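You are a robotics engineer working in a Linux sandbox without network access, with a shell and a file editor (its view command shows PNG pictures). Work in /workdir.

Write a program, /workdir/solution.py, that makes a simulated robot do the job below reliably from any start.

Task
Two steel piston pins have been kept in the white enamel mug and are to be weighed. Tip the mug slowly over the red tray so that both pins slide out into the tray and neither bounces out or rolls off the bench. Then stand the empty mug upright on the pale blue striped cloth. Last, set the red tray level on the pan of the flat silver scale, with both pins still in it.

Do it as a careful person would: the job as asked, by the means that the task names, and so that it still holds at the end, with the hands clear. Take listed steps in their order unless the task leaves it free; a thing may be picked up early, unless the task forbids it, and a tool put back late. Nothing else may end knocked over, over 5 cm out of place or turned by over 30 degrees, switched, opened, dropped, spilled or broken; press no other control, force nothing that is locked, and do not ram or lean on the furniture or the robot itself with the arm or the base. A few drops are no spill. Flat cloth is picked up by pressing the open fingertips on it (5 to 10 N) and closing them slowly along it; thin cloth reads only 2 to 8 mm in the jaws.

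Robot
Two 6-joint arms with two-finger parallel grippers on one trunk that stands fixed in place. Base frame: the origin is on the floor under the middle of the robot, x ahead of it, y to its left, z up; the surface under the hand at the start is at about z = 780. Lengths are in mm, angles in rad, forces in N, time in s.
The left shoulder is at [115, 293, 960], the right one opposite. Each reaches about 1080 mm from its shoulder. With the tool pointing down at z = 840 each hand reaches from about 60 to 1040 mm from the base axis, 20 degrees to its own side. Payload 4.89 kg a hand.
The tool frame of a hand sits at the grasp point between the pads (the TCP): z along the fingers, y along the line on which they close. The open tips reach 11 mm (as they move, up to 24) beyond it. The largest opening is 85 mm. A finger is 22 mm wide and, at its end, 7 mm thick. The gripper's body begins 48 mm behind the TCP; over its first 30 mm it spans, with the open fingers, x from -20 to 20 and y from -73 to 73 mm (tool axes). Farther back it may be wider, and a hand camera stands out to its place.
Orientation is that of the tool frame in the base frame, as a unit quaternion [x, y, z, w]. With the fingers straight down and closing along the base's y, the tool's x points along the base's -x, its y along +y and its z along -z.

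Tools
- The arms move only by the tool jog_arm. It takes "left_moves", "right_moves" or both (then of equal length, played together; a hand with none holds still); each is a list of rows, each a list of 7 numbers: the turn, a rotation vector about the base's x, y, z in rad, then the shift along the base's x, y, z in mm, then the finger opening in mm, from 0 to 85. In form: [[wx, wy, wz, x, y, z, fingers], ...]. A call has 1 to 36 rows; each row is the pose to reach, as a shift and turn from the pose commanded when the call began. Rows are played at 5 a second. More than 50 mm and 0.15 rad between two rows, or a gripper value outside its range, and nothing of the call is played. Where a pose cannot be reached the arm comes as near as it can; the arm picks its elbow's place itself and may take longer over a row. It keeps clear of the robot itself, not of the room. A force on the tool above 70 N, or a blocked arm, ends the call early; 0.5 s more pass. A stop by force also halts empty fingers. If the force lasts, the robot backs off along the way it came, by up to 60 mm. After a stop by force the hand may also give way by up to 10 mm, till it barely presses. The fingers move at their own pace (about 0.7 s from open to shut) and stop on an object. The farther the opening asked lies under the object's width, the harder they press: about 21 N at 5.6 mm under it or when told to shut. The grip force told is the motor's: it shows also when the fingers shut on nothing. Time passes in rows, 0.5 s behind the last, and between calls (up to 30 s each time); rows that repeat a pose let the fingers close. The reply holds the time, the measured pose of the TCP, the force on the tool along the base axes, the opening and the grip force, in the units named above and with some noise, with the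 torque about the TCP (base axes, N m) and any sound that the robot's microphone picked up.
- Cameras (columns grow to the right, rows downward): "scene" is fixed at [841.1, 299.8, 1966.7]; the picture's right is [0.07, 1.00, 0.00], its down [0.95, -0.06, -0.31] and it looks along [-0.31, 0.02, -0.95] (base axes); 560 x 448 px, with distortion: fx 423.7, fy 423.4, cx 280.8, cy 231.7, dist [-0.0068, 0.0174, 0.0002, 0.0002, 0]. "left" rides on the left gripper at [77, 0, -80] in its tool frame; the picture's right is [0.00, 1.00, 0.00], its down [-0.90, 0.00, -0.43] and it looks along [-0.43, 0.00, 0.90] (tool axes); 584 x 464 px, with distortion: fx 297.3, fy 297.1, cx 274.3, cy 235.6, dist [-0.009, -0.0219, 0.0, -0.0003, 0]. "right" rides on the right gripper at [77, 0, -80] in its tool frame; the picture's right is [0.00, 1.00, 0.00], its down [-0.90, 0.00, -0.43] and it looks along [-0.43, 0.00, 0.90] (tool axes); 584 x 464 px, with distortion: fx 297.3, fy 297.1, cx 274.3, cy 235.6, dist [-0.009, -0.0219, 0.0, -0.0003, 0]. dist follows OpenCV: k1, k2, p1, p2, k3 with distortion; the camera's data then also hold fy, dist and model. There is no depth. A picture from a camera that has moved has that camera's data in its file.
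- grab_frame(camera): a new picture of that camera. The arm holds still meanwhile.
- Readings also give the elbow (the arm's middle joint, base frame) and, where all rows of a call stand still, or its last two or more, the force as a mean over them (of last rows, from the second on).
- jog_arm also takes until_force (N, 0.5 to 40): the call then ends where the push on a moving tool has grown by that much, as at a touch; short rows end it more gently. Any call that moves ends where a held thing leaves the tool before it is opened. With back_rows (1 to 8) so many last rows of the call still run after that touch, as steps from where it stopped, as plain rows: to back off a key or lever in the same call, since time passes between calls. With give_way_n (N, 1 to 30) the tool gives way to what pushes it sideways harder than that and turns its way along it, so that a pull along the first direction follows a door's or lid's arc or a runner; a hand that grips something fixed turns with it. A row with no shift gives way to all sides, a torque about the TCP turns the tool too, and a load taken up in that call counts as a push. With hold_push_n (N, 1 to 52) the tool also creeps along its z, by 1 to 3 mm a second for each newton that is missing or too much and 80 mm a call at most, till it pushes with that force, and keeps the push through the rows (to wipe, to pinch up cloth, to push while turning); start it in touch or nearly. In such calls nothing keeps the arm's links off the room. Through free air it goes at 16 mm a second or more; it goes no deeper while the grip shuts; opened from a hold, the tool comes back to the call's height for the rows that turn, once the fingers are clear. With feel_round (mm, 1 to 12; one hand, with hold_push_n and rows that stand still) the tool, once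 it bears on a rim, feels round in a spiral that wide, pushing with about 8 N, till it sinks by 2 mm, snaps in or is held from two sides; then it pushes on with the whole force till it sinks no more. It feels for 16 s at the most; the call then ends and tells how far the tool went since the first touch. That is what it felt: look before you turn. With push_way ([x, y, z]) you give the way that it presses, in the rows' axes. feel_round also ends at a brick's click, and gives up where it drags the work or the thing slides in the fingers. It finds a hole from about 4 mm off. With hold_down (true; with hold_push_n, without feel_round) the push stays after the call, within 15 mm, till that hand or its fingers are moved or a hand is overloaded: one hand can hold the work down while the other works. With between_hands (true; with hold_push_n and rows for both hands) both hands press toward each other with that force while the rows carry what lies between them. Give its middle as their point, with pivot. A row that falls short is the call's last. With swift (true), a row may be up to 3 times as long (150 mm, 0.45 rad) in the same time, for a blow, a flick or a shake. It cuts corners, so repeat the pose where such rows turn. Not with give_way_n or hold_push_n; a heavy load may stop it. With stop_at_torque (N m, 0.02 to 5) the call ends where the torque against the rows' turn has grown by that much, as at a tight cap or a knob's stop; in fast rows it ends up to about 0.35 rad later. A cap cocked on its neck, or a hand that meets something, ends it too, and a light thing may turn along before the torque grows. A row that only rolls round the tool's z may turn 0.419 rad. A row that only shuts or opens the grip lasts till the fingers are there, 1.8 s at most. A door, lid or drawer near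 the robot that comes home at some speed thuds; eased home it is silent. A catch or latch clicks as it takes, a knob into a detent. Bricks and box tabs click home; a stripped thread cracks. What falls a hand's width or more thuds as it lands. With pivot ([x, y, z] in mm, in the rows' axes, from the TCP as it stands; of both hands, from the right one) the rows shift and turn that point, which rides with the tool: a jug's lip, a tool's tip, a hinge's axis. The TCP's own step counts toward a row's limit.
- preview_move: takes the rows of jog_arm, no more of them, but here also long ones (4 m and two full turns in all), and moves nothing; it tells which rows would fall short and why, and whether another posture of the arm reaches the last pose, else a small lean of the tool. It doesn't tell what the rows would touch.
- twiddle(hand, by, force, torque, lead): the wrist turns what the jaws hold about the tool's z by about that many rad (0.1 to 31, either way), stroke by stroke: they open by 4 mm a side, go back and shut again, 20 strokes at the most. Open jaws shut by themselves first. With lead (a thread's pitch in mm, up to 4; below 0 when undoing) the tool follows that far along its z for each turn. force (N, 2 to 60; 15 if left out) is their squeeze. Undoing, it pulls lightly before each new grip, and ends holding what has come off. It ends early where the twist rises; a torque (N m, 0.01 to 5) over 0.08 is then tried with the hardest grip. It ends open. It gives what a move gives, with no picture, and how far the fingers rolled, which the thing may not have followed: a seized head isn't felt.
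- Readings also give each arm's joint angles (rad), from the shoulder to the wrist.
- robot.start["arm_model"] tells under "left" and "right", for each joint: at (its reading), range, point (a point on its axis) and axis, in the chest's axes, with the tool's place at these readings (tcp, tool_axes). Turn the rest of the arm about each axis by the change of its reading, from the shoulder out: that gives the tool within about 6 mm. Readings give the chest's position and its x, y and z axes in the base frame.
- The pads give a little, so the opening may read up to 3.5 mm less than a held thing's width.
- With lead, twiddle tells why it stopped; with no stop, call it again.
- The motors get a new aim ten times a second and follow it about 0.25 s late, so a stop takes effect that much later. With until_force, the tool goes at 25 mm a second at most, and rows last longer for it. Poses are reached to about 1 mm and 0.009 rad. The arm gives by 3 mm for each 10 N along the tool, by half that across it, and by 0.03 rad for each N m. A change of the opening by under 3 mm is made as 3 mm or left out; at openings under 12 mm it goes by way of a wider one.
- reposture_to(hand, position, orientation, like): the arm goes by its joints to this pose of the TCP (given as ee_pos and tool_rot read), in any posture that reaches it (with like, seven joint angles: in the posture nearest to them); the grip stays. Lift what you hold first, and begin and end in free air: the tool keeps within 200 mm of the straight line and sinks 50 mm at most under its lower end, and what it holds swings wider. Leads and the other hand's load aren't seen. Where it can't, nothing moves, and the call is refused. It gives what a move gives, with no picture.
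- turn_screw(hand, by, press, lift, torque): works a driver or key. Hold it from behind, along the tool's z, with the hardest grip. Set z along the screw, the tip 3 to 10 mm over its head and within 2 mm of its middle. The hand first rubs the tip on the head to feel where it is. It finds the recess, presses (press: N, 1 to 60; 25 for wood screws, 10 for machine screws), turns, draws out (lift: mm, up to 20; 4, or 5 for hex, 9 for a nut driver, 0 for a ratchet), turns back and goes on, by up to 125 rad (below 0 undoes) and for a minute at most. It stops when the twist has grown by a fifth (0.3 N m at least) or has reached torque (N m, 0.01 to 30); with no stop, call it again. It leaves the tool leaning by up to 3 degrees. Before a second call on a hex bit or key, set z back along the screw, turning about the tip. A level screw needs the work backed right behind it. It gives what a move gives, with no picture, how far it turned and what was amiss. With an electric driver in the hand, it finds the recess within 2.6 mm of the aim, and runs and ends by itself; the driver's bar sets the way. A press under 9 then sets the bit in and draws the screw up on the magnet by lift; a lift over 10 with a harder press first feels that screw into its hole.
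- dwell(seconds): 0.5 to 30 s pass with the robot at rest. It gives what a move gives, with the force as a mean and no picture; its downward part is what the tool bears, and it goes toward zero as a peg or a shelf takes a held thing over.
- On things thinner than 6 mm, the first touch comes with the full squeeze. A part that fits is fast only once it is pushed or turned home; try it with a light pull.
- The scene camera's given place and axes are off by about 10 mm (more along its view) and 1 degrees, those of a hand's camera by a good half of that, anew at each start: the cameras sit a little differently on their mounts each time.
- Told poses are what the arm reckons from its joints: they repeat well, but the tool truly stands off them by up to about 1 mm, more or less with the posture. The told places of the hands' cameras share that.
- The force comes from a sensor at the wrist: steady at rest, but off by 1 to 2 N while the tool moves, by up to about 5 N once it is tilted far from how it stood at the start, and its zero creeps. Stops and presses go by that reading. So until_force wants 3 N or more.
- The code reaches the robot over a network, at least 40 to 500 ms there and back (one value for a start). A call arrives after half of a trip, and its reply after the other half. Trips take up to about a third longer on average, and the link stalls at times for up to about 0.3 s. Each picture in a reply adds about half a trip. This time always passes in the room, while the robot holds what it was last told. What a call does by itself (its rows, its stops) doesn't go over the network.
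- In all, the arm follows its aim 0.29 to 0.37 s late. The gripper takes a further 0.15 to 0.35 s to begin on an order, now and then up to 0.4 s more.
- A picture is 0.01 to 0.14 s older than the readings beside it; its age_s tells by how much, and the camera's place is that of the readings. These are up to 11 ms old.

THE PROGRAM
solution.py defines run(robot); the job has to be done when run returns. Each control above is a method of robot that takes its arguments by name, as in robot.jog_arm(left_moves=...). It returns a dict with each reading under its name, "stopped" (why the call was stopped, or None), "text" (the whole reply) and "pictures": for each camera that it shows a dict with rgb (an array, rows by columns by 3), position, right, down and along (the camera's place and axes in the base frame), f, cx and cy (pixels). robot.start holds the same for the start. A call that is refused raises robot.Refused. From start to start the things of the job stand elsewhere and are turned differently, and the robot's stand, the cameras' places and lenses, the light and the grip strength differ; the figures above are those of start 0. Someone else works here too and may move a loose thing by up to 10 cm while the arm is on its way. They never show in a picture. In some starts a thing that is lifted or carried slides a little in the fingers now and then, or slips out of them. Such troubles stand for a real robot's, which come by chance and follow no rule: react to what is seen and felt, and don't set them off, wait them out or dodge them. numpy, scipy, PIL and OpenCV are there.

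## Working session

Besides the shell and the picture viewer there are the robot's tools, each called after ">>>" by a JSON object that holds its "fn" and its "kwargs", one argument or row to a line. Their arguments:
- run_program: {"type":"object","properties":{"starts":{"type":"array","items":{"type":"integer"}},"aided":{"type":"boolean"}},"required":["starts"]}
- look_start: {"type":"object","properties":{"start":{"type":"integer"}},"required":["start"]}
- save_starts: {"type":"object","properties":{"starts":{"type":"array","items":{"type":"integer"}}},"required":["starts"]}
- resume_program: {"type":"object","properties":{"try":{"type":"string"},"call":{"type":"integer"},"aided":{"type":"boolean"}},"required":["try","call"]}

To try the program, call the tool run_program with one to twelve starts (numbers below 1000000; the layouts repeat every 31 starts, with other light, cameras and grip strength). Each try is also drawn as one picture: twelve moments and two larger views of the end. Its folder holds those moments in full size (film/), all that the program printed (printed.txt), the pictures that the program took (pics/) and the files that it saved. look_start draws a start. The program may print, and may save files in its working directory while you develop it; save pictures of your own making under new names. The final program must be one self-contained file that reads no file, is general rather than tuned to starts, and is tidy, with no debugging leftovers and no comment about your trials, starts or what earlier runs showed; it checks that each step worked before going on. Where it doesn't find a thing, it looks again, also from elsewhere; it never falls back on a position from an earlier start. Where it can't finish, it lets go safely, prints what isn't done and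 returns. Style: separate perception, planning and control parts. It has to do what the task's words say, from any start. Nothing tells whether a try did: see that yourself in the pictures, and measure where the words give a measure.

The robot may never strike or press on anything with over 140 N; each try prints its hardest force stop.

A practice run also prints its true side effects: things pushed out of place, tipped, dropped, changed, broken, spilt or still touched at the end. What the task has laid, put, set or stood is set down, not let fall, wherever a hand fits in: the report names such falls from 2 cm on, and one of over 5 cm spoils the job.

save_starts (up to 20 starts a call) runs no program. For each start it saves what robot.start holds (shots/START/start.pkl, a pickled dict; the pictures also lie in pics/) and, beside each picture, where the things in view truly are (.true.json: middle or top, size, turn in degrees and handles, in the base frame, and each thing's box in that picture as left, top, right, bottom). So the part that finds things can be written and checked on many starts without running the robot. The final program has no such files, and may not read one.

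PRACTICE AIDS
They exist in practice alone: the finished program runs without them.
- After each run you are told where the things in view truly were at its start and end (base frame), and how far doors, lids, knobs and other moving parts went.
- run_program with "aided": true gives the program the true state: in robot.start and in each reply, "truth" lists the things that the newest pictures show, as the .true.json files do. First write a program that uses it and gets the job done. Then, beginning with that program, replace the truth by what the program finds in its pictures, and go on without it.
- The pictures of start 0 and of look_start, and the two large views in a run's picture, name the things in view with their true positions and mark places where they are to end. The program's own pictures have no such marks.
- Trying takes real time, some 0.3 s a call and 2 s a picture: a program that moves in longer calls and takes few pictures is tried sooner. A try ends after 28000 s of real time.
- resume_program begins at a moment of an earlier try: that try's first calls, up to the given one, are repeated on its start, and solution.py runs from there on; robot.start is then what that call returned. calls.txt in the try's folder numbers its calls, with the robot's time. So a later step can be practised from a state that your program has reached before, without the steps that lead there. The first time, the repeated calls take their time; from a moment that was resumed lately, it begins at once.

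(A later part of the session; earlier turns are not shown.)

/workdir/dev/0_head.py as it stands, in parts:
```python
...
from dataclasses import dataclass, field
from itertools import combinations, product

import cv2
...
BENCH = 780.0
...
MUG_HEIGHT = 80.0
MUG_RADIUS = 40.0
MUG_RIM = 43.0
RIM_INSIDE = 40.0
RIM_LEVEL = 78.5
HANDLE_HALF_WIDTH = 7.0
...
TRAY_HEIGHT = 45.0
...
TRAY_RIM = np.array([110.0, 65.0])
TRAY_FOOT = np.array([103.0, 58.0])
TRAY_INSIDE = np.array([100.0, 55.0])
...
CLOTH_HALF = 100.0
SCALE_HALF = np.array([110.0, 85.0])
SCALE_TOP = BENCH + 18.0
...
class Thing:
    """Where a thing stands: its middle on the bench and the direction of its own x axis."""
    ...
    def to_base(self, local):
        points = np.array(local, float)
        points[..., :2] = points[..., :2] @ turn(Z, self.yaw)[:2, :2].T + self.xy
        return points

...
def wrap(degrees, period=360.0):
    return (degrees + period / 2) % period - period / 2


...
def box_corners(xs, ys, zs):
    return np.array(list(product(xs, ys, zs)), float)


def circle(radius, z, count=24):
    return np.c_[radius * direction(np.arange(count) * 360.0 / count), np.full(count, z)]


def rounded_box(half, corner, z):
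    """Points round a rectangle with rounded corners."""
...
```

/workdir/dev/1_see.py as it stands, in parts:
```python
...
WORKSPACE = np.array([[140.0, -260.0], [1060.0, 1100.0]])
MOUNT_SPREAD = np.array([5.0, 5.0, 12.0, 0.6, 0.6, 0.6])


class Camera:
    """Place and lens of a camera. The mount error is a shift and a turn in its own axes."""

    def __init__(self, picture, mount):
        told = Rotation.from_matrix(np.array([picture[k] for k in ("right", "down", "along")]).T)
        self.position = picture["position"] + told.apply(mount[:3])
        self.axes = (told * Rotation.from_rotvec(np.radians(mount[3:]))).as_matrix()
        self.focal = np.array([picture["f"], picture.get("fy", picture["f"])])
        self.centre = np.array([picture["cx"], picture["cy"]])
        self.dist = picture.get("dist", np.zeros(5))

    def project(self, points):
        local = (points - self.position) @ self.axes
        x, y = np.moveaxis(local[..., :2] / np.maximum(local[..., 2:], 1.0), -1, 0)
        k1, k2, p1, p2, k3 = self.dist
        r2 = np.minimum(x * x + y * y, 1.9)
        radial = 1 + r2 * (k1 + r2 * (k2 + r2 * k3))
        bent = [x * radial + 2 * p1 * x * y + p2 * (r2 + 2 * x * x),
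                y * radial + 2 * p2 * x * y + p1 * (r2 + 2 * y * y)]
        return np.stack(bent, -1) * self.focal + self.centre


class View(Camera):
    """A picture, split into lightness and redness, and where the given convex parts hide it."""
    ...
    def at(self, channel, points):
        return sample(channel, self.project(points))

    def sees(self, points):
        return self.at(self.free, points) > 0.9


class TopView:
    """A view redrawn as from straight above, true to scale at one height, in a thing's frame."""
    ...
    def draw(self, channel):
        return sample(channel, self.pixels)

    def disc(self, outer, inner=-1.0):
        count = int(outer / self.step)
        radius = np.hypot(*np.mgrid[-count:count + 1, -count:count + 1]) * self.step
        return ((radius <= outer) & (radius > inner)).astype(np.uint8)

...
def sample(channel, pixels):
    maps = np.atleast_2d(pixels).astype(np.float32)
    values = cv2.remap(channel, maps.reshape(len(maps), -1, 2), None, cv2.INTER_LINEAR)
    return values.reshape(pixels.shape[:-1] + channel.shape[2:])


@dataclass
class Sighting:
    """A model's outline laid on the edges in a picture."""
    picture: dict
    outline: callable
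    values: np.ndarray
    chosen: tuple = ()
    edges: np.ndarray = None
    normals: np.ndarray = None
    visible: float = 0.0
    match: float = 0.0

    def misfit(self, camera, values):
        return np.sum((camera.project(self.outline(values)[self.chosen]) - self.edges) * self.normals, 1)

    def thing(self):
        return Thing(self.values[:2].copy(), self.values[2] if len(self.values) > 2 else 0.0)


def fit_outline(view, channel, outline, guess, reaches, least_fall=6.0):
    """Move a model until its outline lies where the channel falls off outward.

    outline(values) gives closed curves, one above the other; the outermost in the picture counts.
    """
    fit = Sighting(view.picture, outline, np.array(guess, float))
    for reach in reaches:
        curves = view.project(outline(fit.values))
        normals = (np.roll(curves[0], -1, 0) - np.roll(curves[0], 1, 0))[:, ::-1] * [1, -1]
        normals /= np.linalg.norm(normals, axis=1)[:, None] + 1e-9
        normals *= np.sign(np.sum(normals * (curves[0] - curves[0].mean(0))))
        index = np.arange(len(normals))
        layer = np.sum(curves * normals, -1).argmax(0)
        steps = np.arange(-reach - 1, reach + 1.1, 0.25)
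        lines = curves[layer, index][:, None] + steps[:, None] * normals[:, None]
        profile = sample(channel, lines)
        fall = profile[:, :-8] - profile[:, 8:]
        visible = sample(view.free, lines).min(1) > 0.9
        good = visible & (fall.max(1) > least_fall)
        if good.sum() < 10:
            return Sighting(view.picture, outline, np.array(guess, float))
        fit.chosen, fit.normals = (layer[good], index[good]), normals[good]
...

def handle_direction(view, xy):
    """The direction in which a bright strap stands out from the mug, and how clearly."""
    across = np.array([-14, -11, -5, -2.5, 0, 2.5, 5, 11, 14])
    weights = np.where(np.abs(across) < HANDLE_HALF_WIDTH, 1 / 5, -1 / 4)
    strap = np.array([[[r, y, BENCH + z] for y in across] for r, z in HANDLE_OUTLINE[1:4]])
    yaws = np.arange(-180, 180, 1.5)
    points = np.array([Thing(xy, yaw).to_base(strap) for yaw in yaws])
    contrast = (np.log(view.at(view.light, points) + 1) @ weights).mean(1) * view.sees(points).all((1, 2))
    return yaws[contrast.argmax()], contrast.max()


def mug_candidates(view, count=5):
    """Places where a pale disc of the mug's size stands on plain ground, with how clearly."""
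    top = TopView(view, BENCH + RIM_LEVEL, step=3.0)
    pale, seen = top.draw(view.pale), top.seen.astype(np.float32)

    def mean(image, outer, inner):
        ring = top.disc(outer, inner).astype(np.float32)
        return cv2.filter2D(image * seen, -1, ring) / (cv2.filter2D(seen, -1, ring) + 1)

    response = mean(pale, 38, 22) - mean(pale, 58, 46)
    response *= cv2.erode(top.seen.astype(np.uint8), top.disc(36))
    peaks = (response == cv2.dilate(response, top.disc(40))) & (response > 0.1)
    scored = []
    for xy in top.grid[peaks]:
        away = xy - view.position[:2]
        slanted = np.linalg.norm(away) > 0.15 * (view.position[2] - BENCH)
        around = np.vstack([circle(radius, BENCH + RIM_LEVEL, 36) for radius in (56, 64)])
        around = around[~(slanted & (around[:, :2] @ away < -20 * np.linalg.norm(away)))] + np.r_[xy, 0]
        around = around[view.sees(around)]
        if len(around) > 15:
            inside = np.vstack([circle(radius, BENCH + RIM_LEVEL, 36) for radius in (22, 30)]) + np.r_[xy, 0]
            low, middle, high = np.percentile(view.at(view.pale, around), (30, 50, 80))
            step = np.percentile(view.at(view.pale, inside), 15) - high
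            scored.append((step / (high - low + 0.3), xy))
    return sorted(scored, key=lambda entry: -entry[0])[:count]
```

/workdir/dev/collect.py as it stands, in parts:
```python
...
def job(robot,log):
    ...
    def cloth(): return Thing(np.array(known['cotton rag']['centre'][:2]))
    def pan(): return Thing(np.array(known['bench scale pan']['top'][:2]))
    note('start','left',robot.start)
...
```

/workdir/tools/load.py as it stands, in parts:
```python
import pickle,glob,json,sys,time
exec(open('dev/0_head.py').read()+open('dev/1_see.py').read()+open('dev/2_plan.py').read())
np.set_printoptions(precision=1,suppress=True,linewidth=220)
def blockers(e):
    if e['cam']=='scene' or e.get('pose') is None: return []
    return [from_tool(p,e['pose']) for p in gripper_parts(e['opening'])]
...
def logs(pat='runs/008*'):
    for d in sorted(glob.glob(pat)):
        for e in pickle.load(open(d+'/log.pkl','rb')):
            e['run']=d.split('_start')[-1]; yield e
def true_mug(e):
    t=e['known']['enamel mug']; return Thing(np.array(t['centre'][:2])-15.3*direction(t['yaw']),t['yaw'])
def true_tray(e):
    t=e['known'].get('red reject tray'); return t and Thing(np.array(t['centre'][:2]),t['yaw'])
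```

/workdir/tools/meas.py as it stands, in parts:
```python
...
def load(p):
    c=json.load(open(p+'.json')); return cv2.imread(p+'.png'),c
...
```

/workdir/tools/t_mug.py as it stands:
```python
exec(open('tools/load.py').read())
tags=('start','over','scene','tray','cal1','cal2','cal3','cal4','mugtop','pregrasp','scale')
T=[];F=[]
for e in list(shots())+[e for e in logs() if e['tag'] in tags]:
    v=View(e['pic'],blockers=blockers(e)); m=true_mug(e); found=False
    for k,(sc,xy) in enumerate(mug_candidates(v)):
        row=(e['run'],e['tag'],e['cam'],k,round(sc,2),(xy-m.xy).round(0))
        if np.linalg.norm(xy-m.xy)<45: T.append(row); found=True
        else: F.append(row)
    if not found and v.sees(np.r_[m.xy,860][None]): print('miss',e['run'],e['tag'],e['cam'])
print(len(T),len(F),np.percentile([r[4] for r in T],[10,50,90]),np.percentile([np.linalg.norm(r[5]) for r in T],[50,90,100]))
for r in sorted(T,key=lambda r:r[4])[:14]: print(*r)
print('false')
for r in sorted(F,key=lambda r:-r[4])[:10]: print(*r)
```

```bash
cd /workdir; python - <<'EOF'
s=open('dev/1_see.py').read()
s=s[:s.index("def mug_candidates")]+'''def mug_guesses(view):
    """Places where a pale disc of the mug's size stands on plain ground, the likeliest first."""
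    top = TopView(view, BENCH + RIM_LEVEL, step=3.0)
    pale, seen = top.draw(view.pale), top.seen.astype(np.float32)

    def mean(outer, inner):
        ring = top.disc(outer, inner).astype(np.float32)
        return cv2.filter2D(pale * seen, -1, ring) / (cv2.filter2D(seen, -1, ring) + 1)

    response = (mean(38, 22) - mean(58, 46)) * cv2.erode(top.seen.astype(np.uint8), top.disc(36))
    peaks = (response == cv2.dilate(response, top.disc(40))) & (response > 0.2)
    scored = [max((mug_likeness(view, xy + shift) for shift in towards_rim(view, xy)), key=lambda e: e[0])
              for xy in top.grid[peaks]]
    return sorted(scored, key=lambda entry: -entry[0])


def towards_rim(view, xy):
    """Shifts from the middle of the mug's outline toward its rim, which leans away in a picture."""
    lean = (xy - view.position[:2]) * MUG_HEIGHT / (view.position[2] - BENCH)
    return [lean * share for share in (0.0, 0.25, 0.5)]


def mug_likeness(view, xy):
    """How well a pale round body with a handle stands out from the ground at this place."""
    def ring(radius, z):
        return circle(radius, BENCH + z, 36) + np.r_[xy, 0]

    body = np.vstack([ring(MUG_RADIUS + 9, MUG_HEIGHT), ring(MUG_RADIUS + 9, 0)])
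    around = cv2.convexHull(view.project(body).astype(np.float32))[:, 0]
    around = around[sample(view.free, around) > 0.9]
    if len(around) < 20:
        return 0.0, xy
    low, high = np.percentile(sample(view.pale, around), (25, 85))
    inside = np.vstack([ring(22, RIM_LEVEL), ring(32, RIM_LEVEL)])
    step = np.percentile(view.at(view.pale, inside), 15) - high
    if step < 0:
        return 0.0, xy
    return min(step / (high - low + 0.3), 1.5) * handle_direction(view, xy)[1], xy
'''
s=s.replace('''    points = np.array([Thing(xy, yaw).to_base(strap) for yaw in yaws])
''','''    points = np.einsum("aij,rwj->arwi", Rotation.from_euler("z", yaws, True).as_matrix(), strap) + np.r_[xy, 0]
''')
s=s.replace('''    contrast = (np.log(view.at(view.light, points) + 1) @ weights).mean(1) * view.sees(points).all((1, 2))
''','''    light = np.log(view.at(view.light, points) + 1).mean(1)
    beside = np.maximum(light[:, :2].mean(1), light[:, -2:].mean(1))
    contrast = (light[:, 2:-2].mean(1) - beside) * view.sees(points).all((1, 2))
''').replace('''    weights = np.where(np.abs(across) < HANDLE_HALF_WIDTH, 1 / 5, -1 / 4)
''','')
open('dev/1_see.py','w').write(s)
EOF
sed -i 's/mug_candidates(v)/mug_guesses(v)/; s/if np.linalg.norm(xy-m.xy)<45: T/if np.linalg.norm(xy-m.xy)<50: T/' tools/t_mug.py; time python tools/t_mug.py
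```

```text
miss s18 start scene
99 3663 [0.  0.9 1.5] [ 8.9 27.1 45. ]
s0 start scene 47 0.0 [14.  6.]
s1 start scene 48 0.0 [26.  7.]
s3 start scene 42 0.0 [25.  9.]
s6 start left 11 0.0 [31. 25.]
s12 start scene 38 0.0 [ 28. -13.]
1 scene scene 46 0.0 [26.  7.]
1 pregrasp left 16 0.0 [-1. 19.]
12 scene scene 34 0.0 [ 28. -16.]
2 scene scene 31 0.0 [13. -9.]
2 pregrasp left 15 0.0 [ -2. -45.]
2 pregrasp left 17 0.0 [ 1. 15.]
3 scene scene 38 0.0 [22.  9.]
3 pregrasp left 16 0.0 [ 1. 12.]
6 start left 11 0.0 [31. 25.]
false
6 cal3 left 1 0.94 [163. -77.]
6 cal2 left 1 0.91 [163. -77.]
1 cal3 left 1 0.88 [152. -62.]
3 cal3 left 1 0.86 [151. -66.]
3 cal2 left 1 0.85 [151. -66.]
12 cal3 left 1 0.8 [160. -64.]
1 cal2 left 1 0.79 [152. -62.]
12 cal2 left 1 0.67 [160. -64.]
s3 start left 0 0.63 [292. 408.]
3 start left 0 0.63 [292. 408.]
real	0m26.255s
user	0m25.434s
sys	0m1.303s
```

```bash
cd /workdir; cat >> tools/t_mug.py <<'EOF'
print('hand')
for r in sorted([r for r in T if r[2]=='left' and r[1]!='pregrasp'],key=lambda r:r[4])[:12]: print(*r)
print([r for r in T if r[2]=='left' and r[1]!='pregrasp' and r[3]>0])
EOF
python tools/t_mug.py | sed -n '/hand/,$p'
```

```text
hand
s6 start left 11 0.0 [31. 25.]
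6 start left 11 0.0 [31. 25.]
s7 start left 1 0.06 [ -2. -19.]
12 tray left 0 0.13 [ 1. -7.]
s3 start left 2 0.17 [ 1. -3.]
3 start left 2 0.17 [ 1. -3.]
15 cal4 left 1 0.24 [-2. -3.]
15 tray left 0 0.38 [ 4. -6.]
s12 start left 0 0.41 [ 1. -7.]
12 start left 0 0.41 [ 1. -7.]
s14 start left 0 0.45 [  2. -10.]
s9 start left 0 0.54 [-4. -3.]
[('s3', 'start', 'left', 2, np.float32(0.17), array([ 1., -3.])), ('s6', 'start', 'left', 11, 0.0, array([31., 25.])), ('s7', 'start', 'left', 1, np.float32(0.06), array([ -2., -19.])), ('15', 'cal4', 'left', 1, np.float64(0.24), array([-2., -3.])), ('3', 'start', 'left', 2, np.float32(0.17), array([ 1., -3.])), ('6', 'start', 'left', 11, 0.0, array([31., 25.]))]
```

```bash
cd /workdir; python - <<'EOF'
s=open('dev/1_see.py').read()
a=s.index("@dataclass\nclass Sighting"); b=s.index("def handle_direction")
s=s[:a]+'''@dataclass
class Sighting:
    """A model's outline laid on the edges in a picture."""
    picture: dict
    outline: Callable
    values: np.ndarray
    chosen: tuple = ()
    edges: np.ndarray = None
    normals: np.ndarray = None
    visible: float = 0.0
    match: float = 0.0

    def misfit(self, camera, values):
        return np.sum((camera.project(self.outline(values)[self.chosen]) - self.edges) * self.normals, 1)

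    def thing(self):
        return Thing(self.values[:2].copy(), self.values[2])


def fit_outline(view, channel, outline, guess, spread, reaches):
    """Move a model until its outline lies where the channel falls off outward.

    outline(values) gives closed curves, one above the other; the outermost in the picture counts.
    """
    guess = np.array(guess, float)
    fit = Sighting(view.picture, outline, guess)
    for reach in reaches:
        curves = view.project(outline(fit.values))
        normals = (np.roll(curves[0], -1, 0) - np.roll(curves[0], 1, 0))[:, ::-1] * [1, -1]
        normals /= np.linalg.norm(normals, axis=1)[:, None] + 1e-9
        normals *= np.sign(np.sum(normals * (curves[0] - curves[0].mean(0))))
        index = np.arange(len(normals))
        layer = np.sum(curves * normals, -1).argmax(0)
        steps = np.arange(-reach - 1, reach + 1.1, 0.25)
        lines = curves[layer, index][:, None] + steps[:, None] * normals[:, None]
        profile = sample(channel, lines)
        fall = profile[:, :-8] - profile[:, 8:]
        visible = sample(view.free, lines).min(1) > 0.9
        good = visible & (fall.max(1) > 5)
        if good.sum() < 12:
            return Sighting(view.picture, outline, guess)
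        fit.chosen, fit.normals = (layer[good], index[good]), normals[good]
        fit.edges = lines[index, fall.argmax(1) + 4][good]
        scale = max(reach / 4, 0.7)
        fit.values = least_squares(lambda v: np.r_[fit.misfit(view, v), scale * (v - guess) / spread],
                                   fit.values, loss="soft_l1", f_scale=scale).x
    fit.visible = visible.mean()
    fit.match = np.sum(np.abs(fit.misfit(view, fit.values)) < 1.5) / visible.sum()
    return fit


def fit_standing(view, channel, shape, guess, reaches, surface=BENCH, height_spread=1e-3):
    """Fit place, direction and height of a thing that stands level."""
    def outline(values):
        return Thing(values[:2], values[2]).to_base(shape) + values[3] * Z

    return fit_outline(view, channel, outline, np.r_[guess.xy, guess.yaw, surface],
                       np.array([50, 50, 30, height_spread]), reaches)


def calibrate(groups, mount):
    """The mount error with which each group of sightings shows its thing at one place on the bench."""
    def misfit(values):
        mount, places = values[:6], values[6:].reshape(-1, 3)
        parts = [mount / MOUNT_SPREAD, (values[6:] - start[6:]) / 100]
        for group, place in zip(groups, places):
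            parts += [0.5 * one.misfit(Camera(one.picture, mount), np.r_[place, BENCH]) for one in group]
        return np.concatenate(parts)

    start = np.concatenate([mount] + [group[-1].values[:3] for group in groups])
    return least_squares(misfit, start, loss="soft_l1").x[:6]


'''+s[b:]
s=s.replace('''MOUNT_SPREAD = np.array([5.0, 5.0, 12.0, 0.6, 0.6, 0.6])
''','''MOUNT_SPREAD = np.array([5.0, 5.0, 12.0, 0.6, 0.6, 0.6])

MUG_SHAPE = circle(RIM_INSIDE, RIM_LEVEL, 60)[None]
TRAY_SHAPE = np.array([rounded_box(TRAY_RIM, 14, TRAY_HEIGHT), rounded_box(TRAY_RIM, 14, TRAY_HEIGHT - 4),
                       rounded_box(TRAY_FOOT, 8, 1)])
SCALE_SHAPE = rounded_box(SCALE_HALF, 18, SCALE_TOP - BENCH)[None]
''')
open('dev/1_see.py','w').write(s)
s=open('dev/0_head.py').read()
s=s.replace("from itertools import combinations, product\n","from itertools import product\nfrom typing import Callable\n")
open('dev/0_head.py','w').write(s)
EOF
cat > tools/t_cal.py <<'EOF'
exec(open('tools/load.py').read())
runs={}
for e in logs(): runs.setdefault(e['run'],{})[e['tag']]=e
def tray_fit(e,mount):
    v=View(e['pic'],mount,blockers(e)); t=true_tray(e)
    f=fit_standing(v,v.red,TRAY_SHAPE,Thing(t.xy+[5,-5],t.yaw+3),(12,5,2.5))
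    return f,np.r_[f.values[:2]-t.xy,wrap(f.values[2]-t.yaw,180),f.match*10]
for r,E in runs.items():
    mount=np.zeros(6); G=[]; m=true_mug(E['start']); m.xy[1]=round(m.xy[1])
    g=Thing(m.xy+[6,-5])
    for tag in ('mugtop','cal1','over','cal4','pregrasp'):
        e=E[tag]; v=View(e['pic'],mount,blockers(e))
        if not G: f=fit_standing(v,v.light,MUG_SHAPE,g,(16,8,4,2),height_spread=30)
        else: f=fit_standing(v,v.light,MUG_SHAPE,g,(8,4,2))
        G.append(f); mount=calibrate([G],mount)
        v=View(e['pic'],mount,blockers(e)); f2=fit_standing(v,v.light,MUG_SHAPE,f.thing(),(6,2)); g=f2.thing()
        print(r,tag,'m',round(f.match,2),round(f2.match,2),mount[:3],(mount[3:]*10).round(),'err',f2.values[:2]-m.xy,round(handle_direction(v,g.xy)[0]),'tray',tray_fit(E['tray'],mount)[1],tray_fit(E['pins'],mount)[1] if 'pins' in E else '')
EOF
python tools/t_cal.py
```

```text
1 mugtop m 1.0 1.0 [ 0.   0.  -0.2] [0. 0. 0.] err [-0.6  2.1] -90 tray [ 2.6  4.2 -0.6  7.2] [-0.8  2.9 -0.6  9.1]
1 cal1 m 1.0 1.0 [-2.2 -1.3 -0.3] [ 1. -1. -0.] err [2.1 0.5] -92 tray [ 0.9  1.2 -0.6  7.4] [ 1.7  0.9 -0.6  9.2]
1 over m 0.98 1.0 [ 1.  -1.1  0.2] [ 2. -8. -4.] err [1.5 0.8] -92 tray [ 0.6 -0.3 -0.4  8. ] [ 2.   0.6 -0.4 10. ]
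1 cal4 m 1.0 1.0 [ 0.2 -0.1  0.9] [  5.  -4. -10.] err [1.8 1.2] -90 tray [0.2 0.3 0.3 8.1] [1.7 0.5 0.3 9.5]
1 pregrasp m 0.98 0.92 [-0.1 -0.7  0.2] [ 3. -4. -8.] err [1.6 0.7] 99 tray [0.3 0.3 0.1 7.9] [1.8 0.4 0.1 9.8]
12 mugtop m 1.0 1.0 [-0.  -0.2  5.1] [0. 0. 0.] err [1.8 5.9] -90 tray [ 1.8 -1.4 -0.6  6.2] 
12 cal1 m 1.0 1.0 [ 2.4 -4.2  6.1] [2. 1. 0.] err [-1.2  1.6] -90 tray [-2.3  1.8 -0.7  7.8] 
12 over m 0.92 0.88 [ 4.1 -3.8  5.6] [ 3. -1. -7.] err [-1.5  1.9] -90 tray [-2.8  1.   0.   7.2] 
12 cal4 m 1.0 1.0 [ 4.4 -4.4  5.9] [ 1. -2. -6.] err [-1.1  1.5] -90 tray [-2.4  0.9 -0.1  7.9] 
12 pregrasp m 0.9 0.9 [ 3.6 -4.2  4.3] [ 1. -1. -5.] err [-1.5  1.2] 108 tray [-2.6  1.1 -0.1  6.6] 
15 mugtop m 1.0 1.0 [-0.  -0.4 15.8] [ 0. -0. -0.] err [-3.3  5.8] -90 tray [5.5 4.1 0.3 6.2] [ 6.9  3.2 -0.2  5.2]
15 cal1 m 1.0 1.0 [-2.9 -4.8 16.4] [ 2. -1. -0.] err [0.8 0.7] -90 tray [0.6 0.6 0.3 7.9] [ 0.4  1.  -0.2  9.5]
15 over m 0.8 0.8 [-1.2 -1.9 18.3] [11. -5. -3.] err [-0.4  1.8] -90 tray [-0.9  0.4  0.5  8.4] [-1.   1.3 -0.1  9.5]
15 cal4 m 1.0 1.0 [-2.  -1.4 19.1] [12. -2. -5.] err [0.3 1.5] -90 tray [-0.9  0.8  0.7  8.8] [-1.2  1.5  0.1  9.6]
15 pregrasp m 0.98 0.87 [-2.4 -2.7 16.9] [ 8. -2. -2.] err [-0.1  1.1] 124 tray [-0.6  0.6  0.4  6.9] [-0.3  1.  -0.   8.4]
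2 mugtop m 1.0 0.88 [-0.   0.  -0.1] [-0.  0.  0.] err [1.9 0.2] -90 tray [-0.5 -1.6  0.1  6.2] [ 1.1 -6.9  0.3  3.6]
2 cal1 m 1.0 1.0 [ 2.4  0.4 -1. ] [-0.  1.  0.] err [-0.7  0.6] -90 tray [-0.4  1.3  0.2  6.6] [-1.6 -5.2  0.3  3.7]
2 over m 0.98 0.98 [6.4 3.  3.2] [ 9. -7. -3.] err [-1.5  1.2] -90 tray [-1.3  1.7  0.2  6. ] [-1.9 -7.8  0.7  3.6]
2 cal4 m 1.0 1.0 [ 2.9  4.  -3.8] [ 6.  2. -5.] err [-0.3  0.6] -90 tray [-1.8 -0.   0.7  5.9] [-1.4 -4.   0.7  9. ]
2 pregrasp m 0.97 0.97 [ 1.7  3.8 -5.1] [ 5.  4. -4.] err [-1.2  1.1] 87 tray [-1.8  0.   0.6  7.5] [-1.1 -3.4  0.5  9.3]
3 mugtop m 1.0 1.0 [-0.  -0.1  1.3] [ 0. -0. -0.] err [ 1.5 -0.1] -90 tray [-1.9 -2.4 -0.5  6.8] [-1.4 -2.4 -0.4  7.3]
3 cal1 m 1.0 1.0 [ 2.  -0.   2.3] [-0.  1.  0.] err [-0.9  0.2] -90 tray [-1.5  0.2 -0.5  8.2] [-1.8  0.1 -0.5  9.5]
3 over m 0.97 0.92 [4.2 1.3 3. ] [ 4. -3. -5.] err [-1.3  0.7] -90 tray [-2.4 -0.5 -0.2  8.1] [-2.4 -0.2  0.   9. ]
3 cal4 m 1.0 1.0 [4.4 0.9 3.4] [ 3. -4. -4.] err [-1.   0.3] -90 tray [-2.2 -0.7 -0.3  8.4] [-2.5 -0.2 -0.1  9.5]
3 pregrasp m 0.93 0.85 [ 3.9 -0.   2.6] [ 1. -4. -2.] err [-1.5  0.3] 96 tray [-1.9 -0.8 -0.4  7.9] [-2.1 -0.3 -0.3  9.3]
6 mugtop m 1.0 1.0 [ 0.  -0.4 16.9] [-0.  0.  0.] err [ 2.7 -3.3] -90 tray [-5.1 -7.3 -0.   7.1] [ 5. -5.  3.  0.]
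6 cal1 m 1.0 1.0 [ 4.1  0.9 19.8] [-1.  2.  0.] err [-2. -1.] -90 tray [-2.1 -2.1  0.   9.1] [ 5. -5.  3.  0.]
6 over m 1.0 0.93 [ 6.3  1.8 21.5] [ 3. -3. -3.] err [-2.4 -0.3] -90 tray [-2.7 -3.2  0.1  9.6] [ 5. -5.  3.  0.]
6 cal4 m 1.0 1.0 [ 5.   3.4 21.2] [ 6.  1. -5.] err [-1.3 -0.6] -90 tray [-3.1 -2.2  0.5  9.1] [ 5. -5.  3.  0.]
6 pregrasp m 0.95 0.93 [ 5.2  1.1 20.4] [ 1. -1. -2.] err [-2.3 -0.5] 165 tray [-2.6 -2.7  0.1  9. ] [ 5. -5.  3.  0.]
```

```bash
cd /workdir; cat > tools/t_shape.py <<'EOF'
exec(open('tools/load.py').read())
runs={}
for e in logs(): runs.setdefault(e['run'],{})[e['tag']]=e
def shapes(c):
    return dict(mug=circle(c[0],c[1],60)[None],tray=np.array([rounded_box(c[2:4],c[4],c[5]),rounded_box(c[2:4],c[4],c[5]-4),rounded_box(c[6:8],8,1)]))
c=np.array([40,78.5,110,65,14,45,103,58,0,0.])
mounts={r:np.zeros(6) for r in runs}
for it in range(3):
    S=shapes(c); obs=[]; places={}
    for r,E in runs.items():
        for tag in ('mugtop','cal1','cal2','over','start','cal4','pregrasp','tray'):
            e=E[tag]; v=View(e['pic'],mounts[r],blockers(e))
            for k,g,ch in (('mug',true_mug(e),v.light),('tray',true_tray(e),v.red)):
                f=fit_standing(v,ch,S[k],g,(14,8,4,2) if it==0 else (5,2.5),height_spread=30 if it==0 else 1e-3)
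                if f.match>0.7 and f.visible>0.5: obs.append((r,k,f)); places[r,k]=np.r_[g.xy,g.yaw]
    R=list(runs); K=list(places)
    def mis(x):
        c=x[:10]; S=shapes(c); M=x[10:10+6*len(R)].reshape(-1,6); P=x[10+6*len(R):].reshape(-1,3); out=[(M/MOUNT_SPREAD).ravel(),((P-np.array([places[k] for k in K]))/[1,1,1]).ravel(),(c-c0)/5]
        for r,k,f in obs:
            p=P[K.index((r,k))]; pts=Thing(p[:2],p[2]).to_base(S[k])[f.chosen]+BENCH*Z
            out.append(0.5*(np.sum((Camera(f.picture,M[R.index(r)]).project(pts)-f.edges)*f.normals,1)+c[8+(k=='tray')]))
        return np.concatenate(out)
    c0=c.copy()
    sol=least_squares(mis,np.r_[c,np.ravel([mounts[r] for r in R]),np.ravel([places[k] for k in K])],loss='soft_l1',max_nfev=8); x=sol.x
    c=x[:10]; mounts=dict(zip(R,x[10:10+6*len(R)].reshape(-1,6)))
    print(len(obs),c.round(2).tolist(),np.std(sol.fun)*2,np.mean([f.match for r,k,f in obs if k=='tray']))
for r in R: print(r,mounts[r][:3],mounts[r][3:].round(2).tolist(),[x[10+6*len(R):].reshape(-1,3)[K.index((r,k))]-places[r,k] for k in ('mug','tray')])
pickle.dump(mounts,open('tools/mounts.pkl','wb'))
EOF
time python tools/t_shape.py
```

```text
62 [40.73, 77.36, 111.28, 66.42, 13.85, 45.19, 102.71, 56.72, 0.73, 0.76] 3.0048624266490283 0.949890801580348
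43 [41.84, 77.45, 112.93, 68.03, 14.24, 45.24, 102.24, 55.56, 0.03, -0.12] 0.8472472325084762 0.8524665107777203
56 [42.13, 77.66, 112.37, 67.37, 13.3, 46.21, 99.89, 50.64, -0.12, 0.63] 0.5109914455605764 0.943742816091954
1 [-1.  -0.  -8.6] [-0.03, -0.26, -0.72] [array([ 1.9,  0.1, -0. ]), array([1.4, 0.5, 0. ])]
12 [ 2.3 -4.9 -3.4] [-0.5, 0.23, -0.36] [array([-1. ,  0.9,  0.1]), array([-1.2,  1.5, -0.2])]
15 [-4.5 -3.6  7.1] [0.02, 0.13, -0.07] [array([0.6, 0.3, 0. ]), array([0.6, 0.5, 0.5])]Traceback (most recent call last):
  File "/workdir/tools/t_shape.py", line 27, in <module>
    for r in R: print(r,mounts[r][:3],mounts[r][3:].round(2).tolist(),[x[10+6*len(R):].reshape(-1,3)[K.index((r,k))]-places[r,k] for k in ('mug','tray')])
                                                                                                     ~~~~~~~^^^^^^^
ValueError: ('2', 'tray') is not in list

real	0m48.317s
user	0m49.832s
sys	0m0.372s
```

```bash
cd /workdir; cat > tools/t_ba.py <<'EOF'
exec(open('tools/load.py').read())
from itertools import combinations
runs={}
for e in logs(): runs.setdefault(e['run'],{})[e['tag']]=e
sift=cv2.SIFT_create(contrastThreshold=0.02)
def rays(pic,px,m):
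    K=np.array([[pic['f']*(1+m[6]/100),0,pic['cx']],[0,pic['fy']*(1+m[6]/100),pic['cy']],[0,0,1]])
    n=cv2.undistortPoints(px[:,None].astype(float),K,np.array(pic['dist']))[:,0]
    c=Camera(pic,m[:6]); d=np.c_[n,np.ones(len(n))]@c.axes.T
    return c.position,d/np.linalg.norm(d,axis=1)[:,None]
out={}
for r,E in runs.items():
    F=[]; seen=set()
    for tag in ('start','over','scale','tray','cal1','cal2','cal3','cal4','mugtop','pregrasp'):
        e=E[tag]; key=tuple(np.round(e['pic']['position']))
        if key in seen: continue
        seen.add(key)
        v=View(e['pic'],blockers=blockers(e)); g=cv2.resize(cv2.cvtColor(e['pic']['rgb'],cv2.COLOR_RGB2GRAY),None,fx=2,fy=2,interpolation=cv2.INTER_CUBIC)
        k,d=sift.detectAndCompute(g,cv2.resize((v.free*255).astype(np.uint8),None,fx=2,fy=2))
        F.append((e['pic'],(np.array([p.pt for p in k])-0.25+0.5)/2-0.5,d))
    pairs=[]
    def gap(a,b,pa,pb,m):
        oa,da=rays(a,pa,m); ob,db=rays(b,pb,m); n=np.cross(da,db); s=np.linalg.norm(n,axis=1); n/=s[:,None]
        t=np.sum(np.cross(ob-oa,db)*n,1)/s
        return n@(ob-oa)/np.maximum(t,100)*300,(oa+t[:,None]*da)[:,2]
    for (a,pa,da),(b,pb,db) in combinations(F,2):
        M=[m for m,n in cv2.BFMatcher().knnMatch(da,db,k=2) if m.distance<0.7*n.distance]
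        if len(M)<5: continue
        A=pa[[m.queryIdx for m in M]];B=pb[[m.trainIdx for m in M]]
        g,z=gap(a,b,A,B,np.zeros(7)); ok=(np.abs(g)<20)&(z>740)&(z<900)
        if ok.sum()>4: pairs.append((a,b,A[ok],B[ok]))
    for free in (1,0):
        x=np.zeros(7)
        for fs in (3,0.5):
            s=least_squares(lambda m:np.concatenate([gap(*p,m)[0] for p in pairs]+[m/np.r_[MOUNT_SPREAD,3 if free else 1e-3]*0.3]),x,loss='cauchy',f_scale=fs); x=s.x
        print(r,len(s.fun),x[:3],x[3:].round(2).tolist(),np.median(np.abs(s.fun)).round(3))
    out[r]=x[:6]
pickle.dump(out,open('tools/mounts.pkl','wb'))
EOF
time python tools/t_ba.py
```

```text
1 1143 [-0.3  0.8 -8.5] [0.19, -0.36, -0.83, 0.62] 0.331
1 1143 [-0.6  0.6 -6.9] [0.16, -0.32, -0.82, 0.0] 0.327
12 1231 [ 2.8 -4.9 -4.6] [-0.45, 0.1, -0.37, 0.71] 0.285
12 1231 [ 2.1 -5.  -2.4] [-0.46, 0.21, -0.4, 0.0] 0.29
15 855 [-4.5 -2.9  7.6] [0.22, 0.14, -0.15, 0.32] 0.322
15 855 [-4.7 -2.9  8.5] [0.21, 0.16, -0.15, 0.0] 0.322
2 759 [ -0.2   3.8 -19.4] [-0.38, 0.77, -0.07, 0.16] 0.283
2 759 [ -0.3   3.7 -18.9] [-0.38, 0.78, -0.07, 0.0] 0.291
3 896 [ 2.9  0.5 -5.1] [-0.3, -0.1, -0.05, -0.0] 0.25
3 896 [ 2.9  0.5 -5.1] [-0.3, -0.1, -0.05, -0.0] 0.249
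6 780 [ 2.4  3.5 10.5] [-0.14, 0.69, 0.02, 0.19] 0.24
6 780 [ 2.2  3.5 11.1] [-0.13, 0.72, 0.02, 0.0] 0.246
real	1m17.838s
user	1m40.849s
sys	0m3.663s
```

```bash
cd /workdir; cat > tools/t_shape.py <<'EOF'
exec(open('tools/load.py').read())
runs={}
for e in logs(): runs.setdefault(e['run'],{})[e['tag']]=e
def shapes(c):
    return dict(mug=circle(c[0],c[1],60)[None],tray=np.array([rounded_box(c[2:4],c[4],c[5]),rounded_box(c[2:4],c[4],c[5]-4),rounded_box(c[6:8],8,1)]),scale=rounded_box(c[10:12],c[12],c[13])[None])
c=np.array([41.8,78,112,67,14,45,103,58,0,0.,110,85,18,18,0])
mounts=pickle.load(open('tools/mounts.pkl','rb'))
for it in range(2):
    S=shapes(c); obs=[]; places={}
    for r,E in runs.items():
        for tag in ('mugtop','cal1','cal2','over','start','cal4','pregrasp','tray','scale','scale2'):
            if tag not in E: continue
            e=E[tag]; v=View(e['pic'],mounts[r],blockers(e)); sc=Thing(np.array(E['start']['known'].get('bench scale pan',e['known'].get('bench scale pan',{'top':[0,0]}))['top'][:2])-[18,0],0)
            for k,g,ch in (('mug',true_mug(e),v.light),('tray',true_tray(e),v.red),('scale',sc,v.light)):
                if tag=='scale2' and k!='scale': continue
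                f=fit_standing(v,ch,S[k],g,(5,2.5))
                if f.match>0.7 and f.visible>0.5: obs.append((r,k,f)); places[r,k]=np.r_[g.xy,g.yaw]
    K=list(places)
    def mis(x):
        c=x[:15]; S=shapes(c); P=x[15:].reshape(-1,3); out=[((P-np.array([places[k] for k in K]))/[1,1,1]).ravel(),(c-c0)/5]
        for r,k,f in obs:
            p=P[K.index((r,k))]; pts=Thing(p[:2],p[2]).to_base(S[k])[f.chosen]+BENCH*Z
            out.append(0.5*(np.sum((Camera(f.picture,mounts[r]).project(pts)-f.edges)*f.normals,1)+c[dict(mug=8,tray=9,scale=14)[k]]*BIAS))
        return np.concatenate(out)
    c0=c.copy(); BIAS=float(sys.argv[1])
    sol=least_squares(mis,np.r_[c,np.ravel([places[k] for k in K])],loss='soft_l1',max_nfev=10); x=sol.x
    c=x[:15]
    print(len(obs),c.round(2).tolist(),np.std(sol.fun)*2,[(np.mean([f.match for r,k,f in obs if k==kk]).round(2),sum(k==kk for r,k,f in obs)) for kk in S])
print([(k,(p-places[k]).round(1).tolist()) for k,p in zip(K,x[15:].reshape(-1,3))])
EOF
python tools/t_shape.py 1; python tools/t_shape.py 0
```

```text
84 [41.92, 77.34, 112.91, 67.88, 13.88, 44.3, 101.8, 56.1, 0.05, 0.34, 109.87, 84.24, 20.79, 14.9, 0.33] 0.6431187364387334 [(np.float64(0.98), 46), (np.float64(0.89), 24), (np.float64(0.98), 14)]
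89 [41.79, 77.3, 113.0, 67.98, 13.93, 44.58, 101.45, 54.28, 0.18, 0.18, 109.11, 83.6, 19.87, 15.2, 0.56] 0.5877912793813126 [(np.float64(0.98), 46), (np.float64(0.96), 25), (np.float64(1.0), 18)]
[(('1', 'mug'), [1.8, 0.2, 0.1]), (('1', 'tray'), [1.1, 0.3, 0.1]), (('1', 'scale'), [1.2, 0.7, -0.0]), (('12', 'mug'), [-0.8, 0.7, -0.0]), (('12', 'tray'), [-1.3, 1.3, -0.2]), (('12', 'scale'), [-0.8, 1.1, 0.1]), (('15', 'mug'), [0.8, 0.4, 0.2]), (('15', 'tray'), [0.4, 0.6, 0.5]), (('15', 'scale'), [-0.0, 1.0, 0.1]), (('2', 'mug'), [-0.3, 0.1, 0.0]), (('2', 'tray'), [0.1, 0.2, 0.4]), (('2', 'scale'), [-0.3, 0.3, -0.1]), (('3', 'mug'), [-0.9, -0.4, -0.1]), (('3', 'tray'), [-0.7, -0.7, -0.5]), (('3', 'scale'), [-1.2, -0.1, 0.0]), (('6', 'mug'), [-1.6, -0.8, 0.0]), (('6', 'tray'), [-1.6, -1.0, 0.1]), (('6', 'scale'), [-1.0, -0.9, 0.1])]
84 [41.95, 77.35, 113.29, 68.28, 14.28, 44.35, 102.36, 56.45, 0.0, 0.0, 110.58, 84.82, 21.36, 14.8, 0.0] 0.6465415385702019 [(np.float64(0.98), 46), (np.float64(0.89), 24), (np.float64(0.98), 14)]
88 [41.96, 77.35, 113.2, 68.2, 14.04, 44.6, 101.73, 55.26, 0.0, 0.0, 110.04, 84.45, 20.66, 14.85, 0.0] 0.5817200401465645 [(np.float64(0.98), 46), (np.float64(0.97), 24), (np.float64(0.99), 18)]
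[(('1', 'mug'), [1.8, 0.2, 0.0]), (('1', 'tray'), [1.2, 0.3, 0.1]), (('1', 'scale'), [1.6, 0.5, -0.0]), (('12', 'mug'), [-0.9, 0.7, -0.1]), (('12', 'tray'), [-1.2, 1.3, -0.2]), (('12', 'scale'), [-0.4, 1.3, 0.2]), (('15', 'mug'), [0.8, 0.4, -0.1]), (('15', 'tray'), [0.5, 0.6, 0.6]), (('15', 'scale'), [0.1, 1.0, 0.1]), (('2', 'mug'), [-0.3, 0.1, 0.1]), (('2', 'tray'), [0.1, 0.2, 0.4]), (('2', 'scale'), [-0.2, 0.4, -0.1]), (('3', 'mug'), [-0.9, -0.4, 0.0]), (('3', 'tray'), [-0.6, -0.9, -0.6]), (('3', 'scale'), [-1.0, -0.1, 0.0]), (('6', 'mug'), [-1.6, -0.8, 0.1]), (('6', 'tray'), [-1.6, -1.0, 0.1]), (('6', 'scale'), [-0.8, -0.8, 0.2])]
```

```bash
cd /workdir; python - <<'EOF'
s=open('dev/1_see.py').read()
a=s.index("MUG_SHAPE ="); b=s.index("class Camera")
s=s[:a]+'''MUG_SHAPE = circle(RIM_EDGE, RIM_LEVEL, 60)[None]
TRAY_SHAPE = np.array([rounded_box(TRAY_FLANGE, 14, TRAY_HEIGHT - 0.4),
                       rounded_box(TRAY_FLANGE, 14, TRAY_HEIGHT - 4.4),
                       rounded_box(TRAY_FOOT - 1, 8, 1)])
SCALE_SHAPE = rounded_box(SCALE_HALF, 21, SCALE_TOP - BENCH - 3)[None]


'''+s[b:]
open('dev/1_see.py','w').write(s)
s=open('dev/0_head.py').read()
s=s.replace("RIM_INSIDE = 40.0\nRIM_LEVEL = 78.5","RIM_EDGE = 41.95\nRIM_LEVEL = 77.4").replace("TRAY_FOOT =","TRAY_FLANGE = np.array([113.2, 68.2])\nTRAY_FOOT =").replace("[110.0, 85.0]","[110.0, 84.5]")
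open('dev/0_head.py','w').write(s)
EOF
cat > tools/t_cal.py <<'EOF'
exec(open('tools/load.py').read())
runs={}
for e in logs(): runs.setdefault(e['run'],{})[e['tag']]=e
ref=pickle.load(open('tools/mounts.pkl','rb'))
def fit(e,mount,k):
    v=View(e['pic'],mount,blockers(e))
    if k=='tray': return fit_standing(v,v.red,TRAY_SHAPE,true_tray(e),(12,5,2.5)).values[:3]
    return fit_standing(v,v.light,MUG_SHAPE,true_mug(e),(8,4,2)).values[:2]
for seq in (('mugtop','cal1'),('cal1','mugtop','over'),('mugtop','cal2','over'),('mugtop','over','pregrasp')):
  print(seq)
  for r,E in runs.items():
    mount=np.zeros(6); G=[]; m=true_mug(E['start'])
    g=Thing(m.xy+[6,-5]); ms=[]
    for tag in seq:
        e=E[tag]; v=View(e['pic'],mount,blockers(e))
        if not G: f=fit_standing(v,v.light,MUG_SHAPE,g,(16,8,4,2),height_spread=30)
        else: f=fit_standing(v,v.light,MUG_SHAPE,g,(8,4,2))
        G.append(f); mount=calibrate([G],mount); ms.append(round(f.match,2))
        v=View(e['pic'],mount,blockers(e)); g=fit_standing(v,v.light,MUG_SHAPE,f.thing(),(6,2)).thing()
    print(r,ms,(mount-ref[r])[:3],((mount-ref[r])[3:]*10).round(),'pregrasp',fit(E['pregrasp'],mount,'mug')-fit(E['pregrasp'],ref[r],'mug'),'tray',fit(E['tray'],mount,'tray')-fit(E['tray'],ref[r],'tray'))
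EOF
python tools/t_cal.py
```

```text
('mugtop', 'cal1')
1 [np.float64(1.0), np.float64(1.0)] [-1.6 -0.2 -2.3] [-2.  2.  8.] pregrasp [0.9 0.1] tray [ 0.2  0.7 -0.7]
12 [np.float64(1.0), np.float64(1.0)] [ 0.3  2.8 -0.8] [ 6. -1.  4.] pregrasp [-0.2  1.3] tray [-1.3  0.3 -0.5]
15 [np.float64(1.0), np.float64(1.0)] [ 1.4 -0.4 -0. ] [-0. -3.  1.] pregrasp [-0.5 -0.4] tray [-0.1 -0.2 -0.2]
2 [np.float64(0.85), np.float64(0.97)] [ 2.5 -1.8 11.6] [ 3. -7.  1.] pregrasp [-0.3 -0.7] tray [ 2.1  2.1 -0.4]
3 [np.float64(1.0), np.float64(1.0)] [-0.8  1.   0. ] [2. 2. 1.] pregrasp [0.1 0.4] tray [-0.5  0.4 -0. ]
6 [np.float64(1.0), np.float64(0.5)] [ 0.7 -1.4 -0.6] [-0. -6.  0.] pregrasp [ 1. -2.] tray [-1.3 -2.7 -0.2]
('cal1', 'mugtop', 'over')
1 [np.float64(1.0), np.float64(1.0), np.float64(1.0)] [ 0.9 -0.9  1.2] [-1. -3.  5.] pregrasp [ 0.  -0.5] tray [ 0.3 -0.4 -0.5]
12 [np.float64(1.0), np.float64(1.0), np.float64(0.93)] [0.3 0.6 0.9] [ 2.  0. -1.] pregrasp [-0.4  0.2] tray [-0.2  0.3  0.1]
15 [np.float64(1.0), np.float64(1.0), np.float64(1.0)] [ 1.6 -0.3  0.8] [-0. -3.  1.] pregrasp [-0.8 -0.2] tray [ 0.2  0.1 -0.1]
2 [np.float64(1.0), np.float64(0.52), np.float64(1.0)] [ 3.3 -0.7 11.1] [ 6. -7. -1.] pregrasp [-0.8 -0.8] tray [ 0.9  1.4 -0.3]
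3 [np.float64(1.0), np.float64(1.0), np.float64(1.0)] [-0.1  0.6  0.7] [ 2.  1. -2.] pregrasp [-0.2  0.2] tray [-0.3  0.2  0.2]
6 [np.float64(1.0), np.float64(0.42), np.float64(1.0)] [-3.  -2.1 -2.2] [-2.  1.  4.] pregrasp [ 2.6 -2.4] tray [-1.5 -1.7 -0.3]
('mugtop', 'cal2', 'over')
1 [np.float64(1.0), np.float64(1.0), np.float64(1.0)] [-1.3 -0.6  0. ] [-2.  1.  4.] pregrasp [1. 0.] tray [ 0.6 -0.1 -0.4]
12 [np.float64(1.0), np.float64(1.0), np.float64(0.93)] [-0.5  1.7  0.2] [ 4.  3. -2.] pregrasp [-0.3  0.8] tray [-0.5  0.8  0.3]
15 [np.float64(1.0), np.float64(1.0), np.float64(1.0)] [ 0.7 -0.8  0.8] [-1. -2.  1.] pregrasp [-0.2 -0.6] tray [-0.  -0.3 -0.1]
2 [np.float64(0.85), np.float64(0.87), np.float64(1.0)] [11.7 -3.8 10.9] [  6. -21.  -7.] pregrasp [-4.4 -6.1] tray [-2.5  0.  -0.5]
3 [np.float64(1.0), np.float64(1.0), np.float64(0.98)] [ 1.1 -0.1  2.5] [ 2. -2. -2.] pregrasp [-0.6 -0.7] tray [-0.4 -0.2  0.2]
6 [np.float64(1.0), np.float64(1.0), np.float64(1.0)] [ 1.1 -1.   1.6] [ 0. -2. -1.] pregrasp [-0.3 -1.2] tray [-0.5 -0.7  0.1]
('mugtop', 'over', 'pregrasp')
1 [np.float64(1.0), np.float64(1.0), np.float64(0.93)] [-2.3 -1.  -1.2] [-4.  3.  4.] pregrasp [1.5 0. ] tray [ 1.  -0.2 -0.3]
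12 [np.float64(1.0), np.float64(0.93), np.float64(0.87)] [ 0.9  1.7 -1.5] [ 1. -0.  3.] pregrasp [-0.9  1.6] tray [ 0.5  1.1 -0.4]
15 [np.float64(1.0), np.float64(1.0), np.float64(0.92)] [ 1.6  0.6 -1. ] [ 0. -3.  2.] pregrasp [-0.9  0.5] tray [-0.1  0.6 -0.3]
2 [np.float64(0.85), np.float64(1.0), np.float64(0.82)] [ 2.   0.2 16.3] [ 7. -9.  5.] pregrasp [0.5 3. ] tray [ 3.8  1.6 -0.8]
3 [np.float64(1.0), np.float64(0.98), np.float64(0.95)] [-6.6  1.7 19.1] [7. 6. 5.] pregrasp [1.4 6.4] tray [ 8.7 -2.4 -0. ]
6 [np.float64(1.0), np.float64(1.0), np.float64(0.88)] [ 0.6 -1.8  1.3] [-3. -3.  0.] pregrasp [ 0.3 -1.3] tray [ 0.4 -1.1 -0.1]
```

```bash
cd /workdir; python - <<'EOF'
s=open('dev/1_see.py').read()
a=s.index("def handle_direction")
s=s[:a]+'''def rim_contrast(view, place):
    """How much darker the mug's rim is than its lining, for each way that place() puts the mug."""
    lining, rim = (place(circle(RIM_EDGE + out, RIM_LEVEL, 36)) for out in (-1.5, 1.5))
    contrast = np.log((view.at(view.light, lining) + 1) / (view.at(view.light, rim) + 1))
    return (np.clip(contrast, -0.1, 0.35) * view.sees(rim)).mean(1)


def sight_mug(view, xy, span=24.0, depth_span=0.0):
    """The rim of the mug standing near this place, or None. depth_span allows for a mount error."""
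    across = np.arange(-span, span + 0.1, 1.5)
    places = box_corners(across, across, np.arange(-depth_span, depth_span + 0.1, 6.0)) + np.r_[xy, BENCH]
    best = places[rim_contrast(view, lambda rim: rim + places[:, None]).argmax()]
    fit = fit_standing(view, view.light, MUG_SHAPE, Thing(best[:2]), (3, 2), best[2], depth_span + 1e-3)
    return fit if fit.match > 0.75 and fit.visible > 0.6 else None


'''+s[a:]
s=s.replace('''    maps = np.atleast_2d(pixels).astype(np.float32)
    values = cv2.remap(channel, maps.reshape(len(maps), -1, 2), None, cv2.INTER_LINEAR)
''','''    maps = np.atleast_2d(pixels).astype(np.float32)
    values = cv2.remap(channel, maps.reshape(len(maps), -1, 2), None, cv2.INTER_LINEAR)
''')
open('dev/1_see.py','w').write(s)
s=open('tools/t_cal.py').read()
s=s.replace('''        if not G: f=fit_standing(v,v.light,MUG_SHAPE,g,(16,8,4,2),height_spread=30)
        else: f=fit_standing(v,v.light,MUG_SHAPE,g,(8,4,2))
''','''        f=sight_mug(v,g.xy,24,0 if G else 30)
''').replace("round(f.match,2)","float(round(f.match,2))").replace("(('mugtop','cal1'),('cal1','mugtop','over'),('mugtop','cal2','over'),('mugtop','over','pregrasp'))","(('mugtop','cal1'),('cal1','mugtop','over'),('cal1','mugtop','over','pregrasp'))")
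open('tools/t_cal.py','w').write(s)
EOF
time python tools/t_cal.py
```

```text
('mugtop', 'cal1')
1 [1.0, 1.0] [-1.6 -0.4 -0.8] [-1.  2.  8.] pregrasp [ 0.9 -0.1] tray [ 0.2  0.7 -0.7]
12 [1.0, 1.0] [ 0.3  2.8 -0.7] [ 6. -1.  4.] pregrasp [-0.2  1.2] tray [-1.3  0.4 -0.4]
15 [1.0, 1.0] [ 1.3 -0.2 -1.3] [-0. -3.  1.] pregrasp [-0.5 -0.2] tray [-0.3 -0.3 -0.2]
2 [1.0, 0.98] [ 2.5 -1.4  8.5] [ 3. -7.  1.] pregrasp [-0.4 -1.2] tray [ 0.4 -0.  -0.3]
3 [1.0, 1.0] [-0.8  1.  -0.2] [2. 2. 1.] pregrasp [0.1 0.5] tray [-0.5  0.4 -0. ]
6 [1.0, 1.0] [ 2.  -0.3 -1.4] [-1. -5.  0.] pregrasp [-0.5 -0.3] tray [-0.3 -1.1 -0.2]
('cal1', 'mugtop', 'over')
1 [1.0, 1.0, 1.0] [ 0.7 -0.8  2.2] [-1. -3.  4.] pregrasp [ 0.2 -0.4] tray [ 0.3 -0.5 -0.5]
12 [1.0, 1.0, 0.95] [-0.3  0.5 -0.6] [ 1.  2. -1.] pregrasp [-0.2  0.2] tray [-0.2  0.5  0.1]
15 [1.0, 1.0, 1.0] [ 0.8 -0.6 -0.3] [-1. -2.  2.] pregrasp [-0.3 -0.4] tray [-0.  -0.1 -0.2]Traceback (most recent call last):
  File "/workdir/tools/t_cal.py", line 17, in <module>
    G.append(f); mount=calibrate([G],mount); ms.append(float(round(f.match,2)))
                       ~~~~~~~~~^^^^^^^^^^^
  File "<string>", line 330, in calibrate
AttributeError: 'NoneType' object has no attribute 'values'

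real	0m8.515s
user	0m8.004s
sys	0m0.768s
```

```bash
cd /workdir; cat > tools/v2.py <<'EOF'
exec(open('tools/load.py').read())
runs={}
for e in logs(): runs.setdefault(e['run'],{})[e['tag']]=e
ref=pickle.load(open('tools/mounts.pkl','rb'))
ims=[]
for r,tag in (('2','mugtop'),('2','cal1'),('3','mugtop'),('3','pregrasp')):
    e=runs[r][tag]; v=View(e['pic'],ref[r],blockers(e)); m=true_mug(e)
    f=fit_standing(v,v.light,MUG_SHAPE,m,(3,2)); c=v.project(np.r_[m.xy,857]).astype(int); h=95
    im=cv2.resize(e['pic']['rgb'][max(c[1]-h,0):c[1]+h,c[0]-h:c[0]+h,::-1],None,fx=4,fy=4,interpolation=cv2.INTER_CUBIC)[:700]
    o=np.array([c[0]-h,max(c[1]-h,0)])
    for p in f.edges: cv2.circle(im,tuple(((p-o+0.5)*4).astype(int)),2,(0,0,255),-1)
    for p in v.project(f.outline(f.values))[0]: cv2.circle(im,tuple(((p-o+0.5)*4).astype(int)),1,(0,255,0),-1)
    ims.append(im); print(f.match)
cv2.imwrite('view/a.png',np.vstack([np.hstack(ims[:2]),np.hstack(ims[2:])]))
EOF
python tools/v2.py
```

```text
1.0
1.0
1.0
0.9
```

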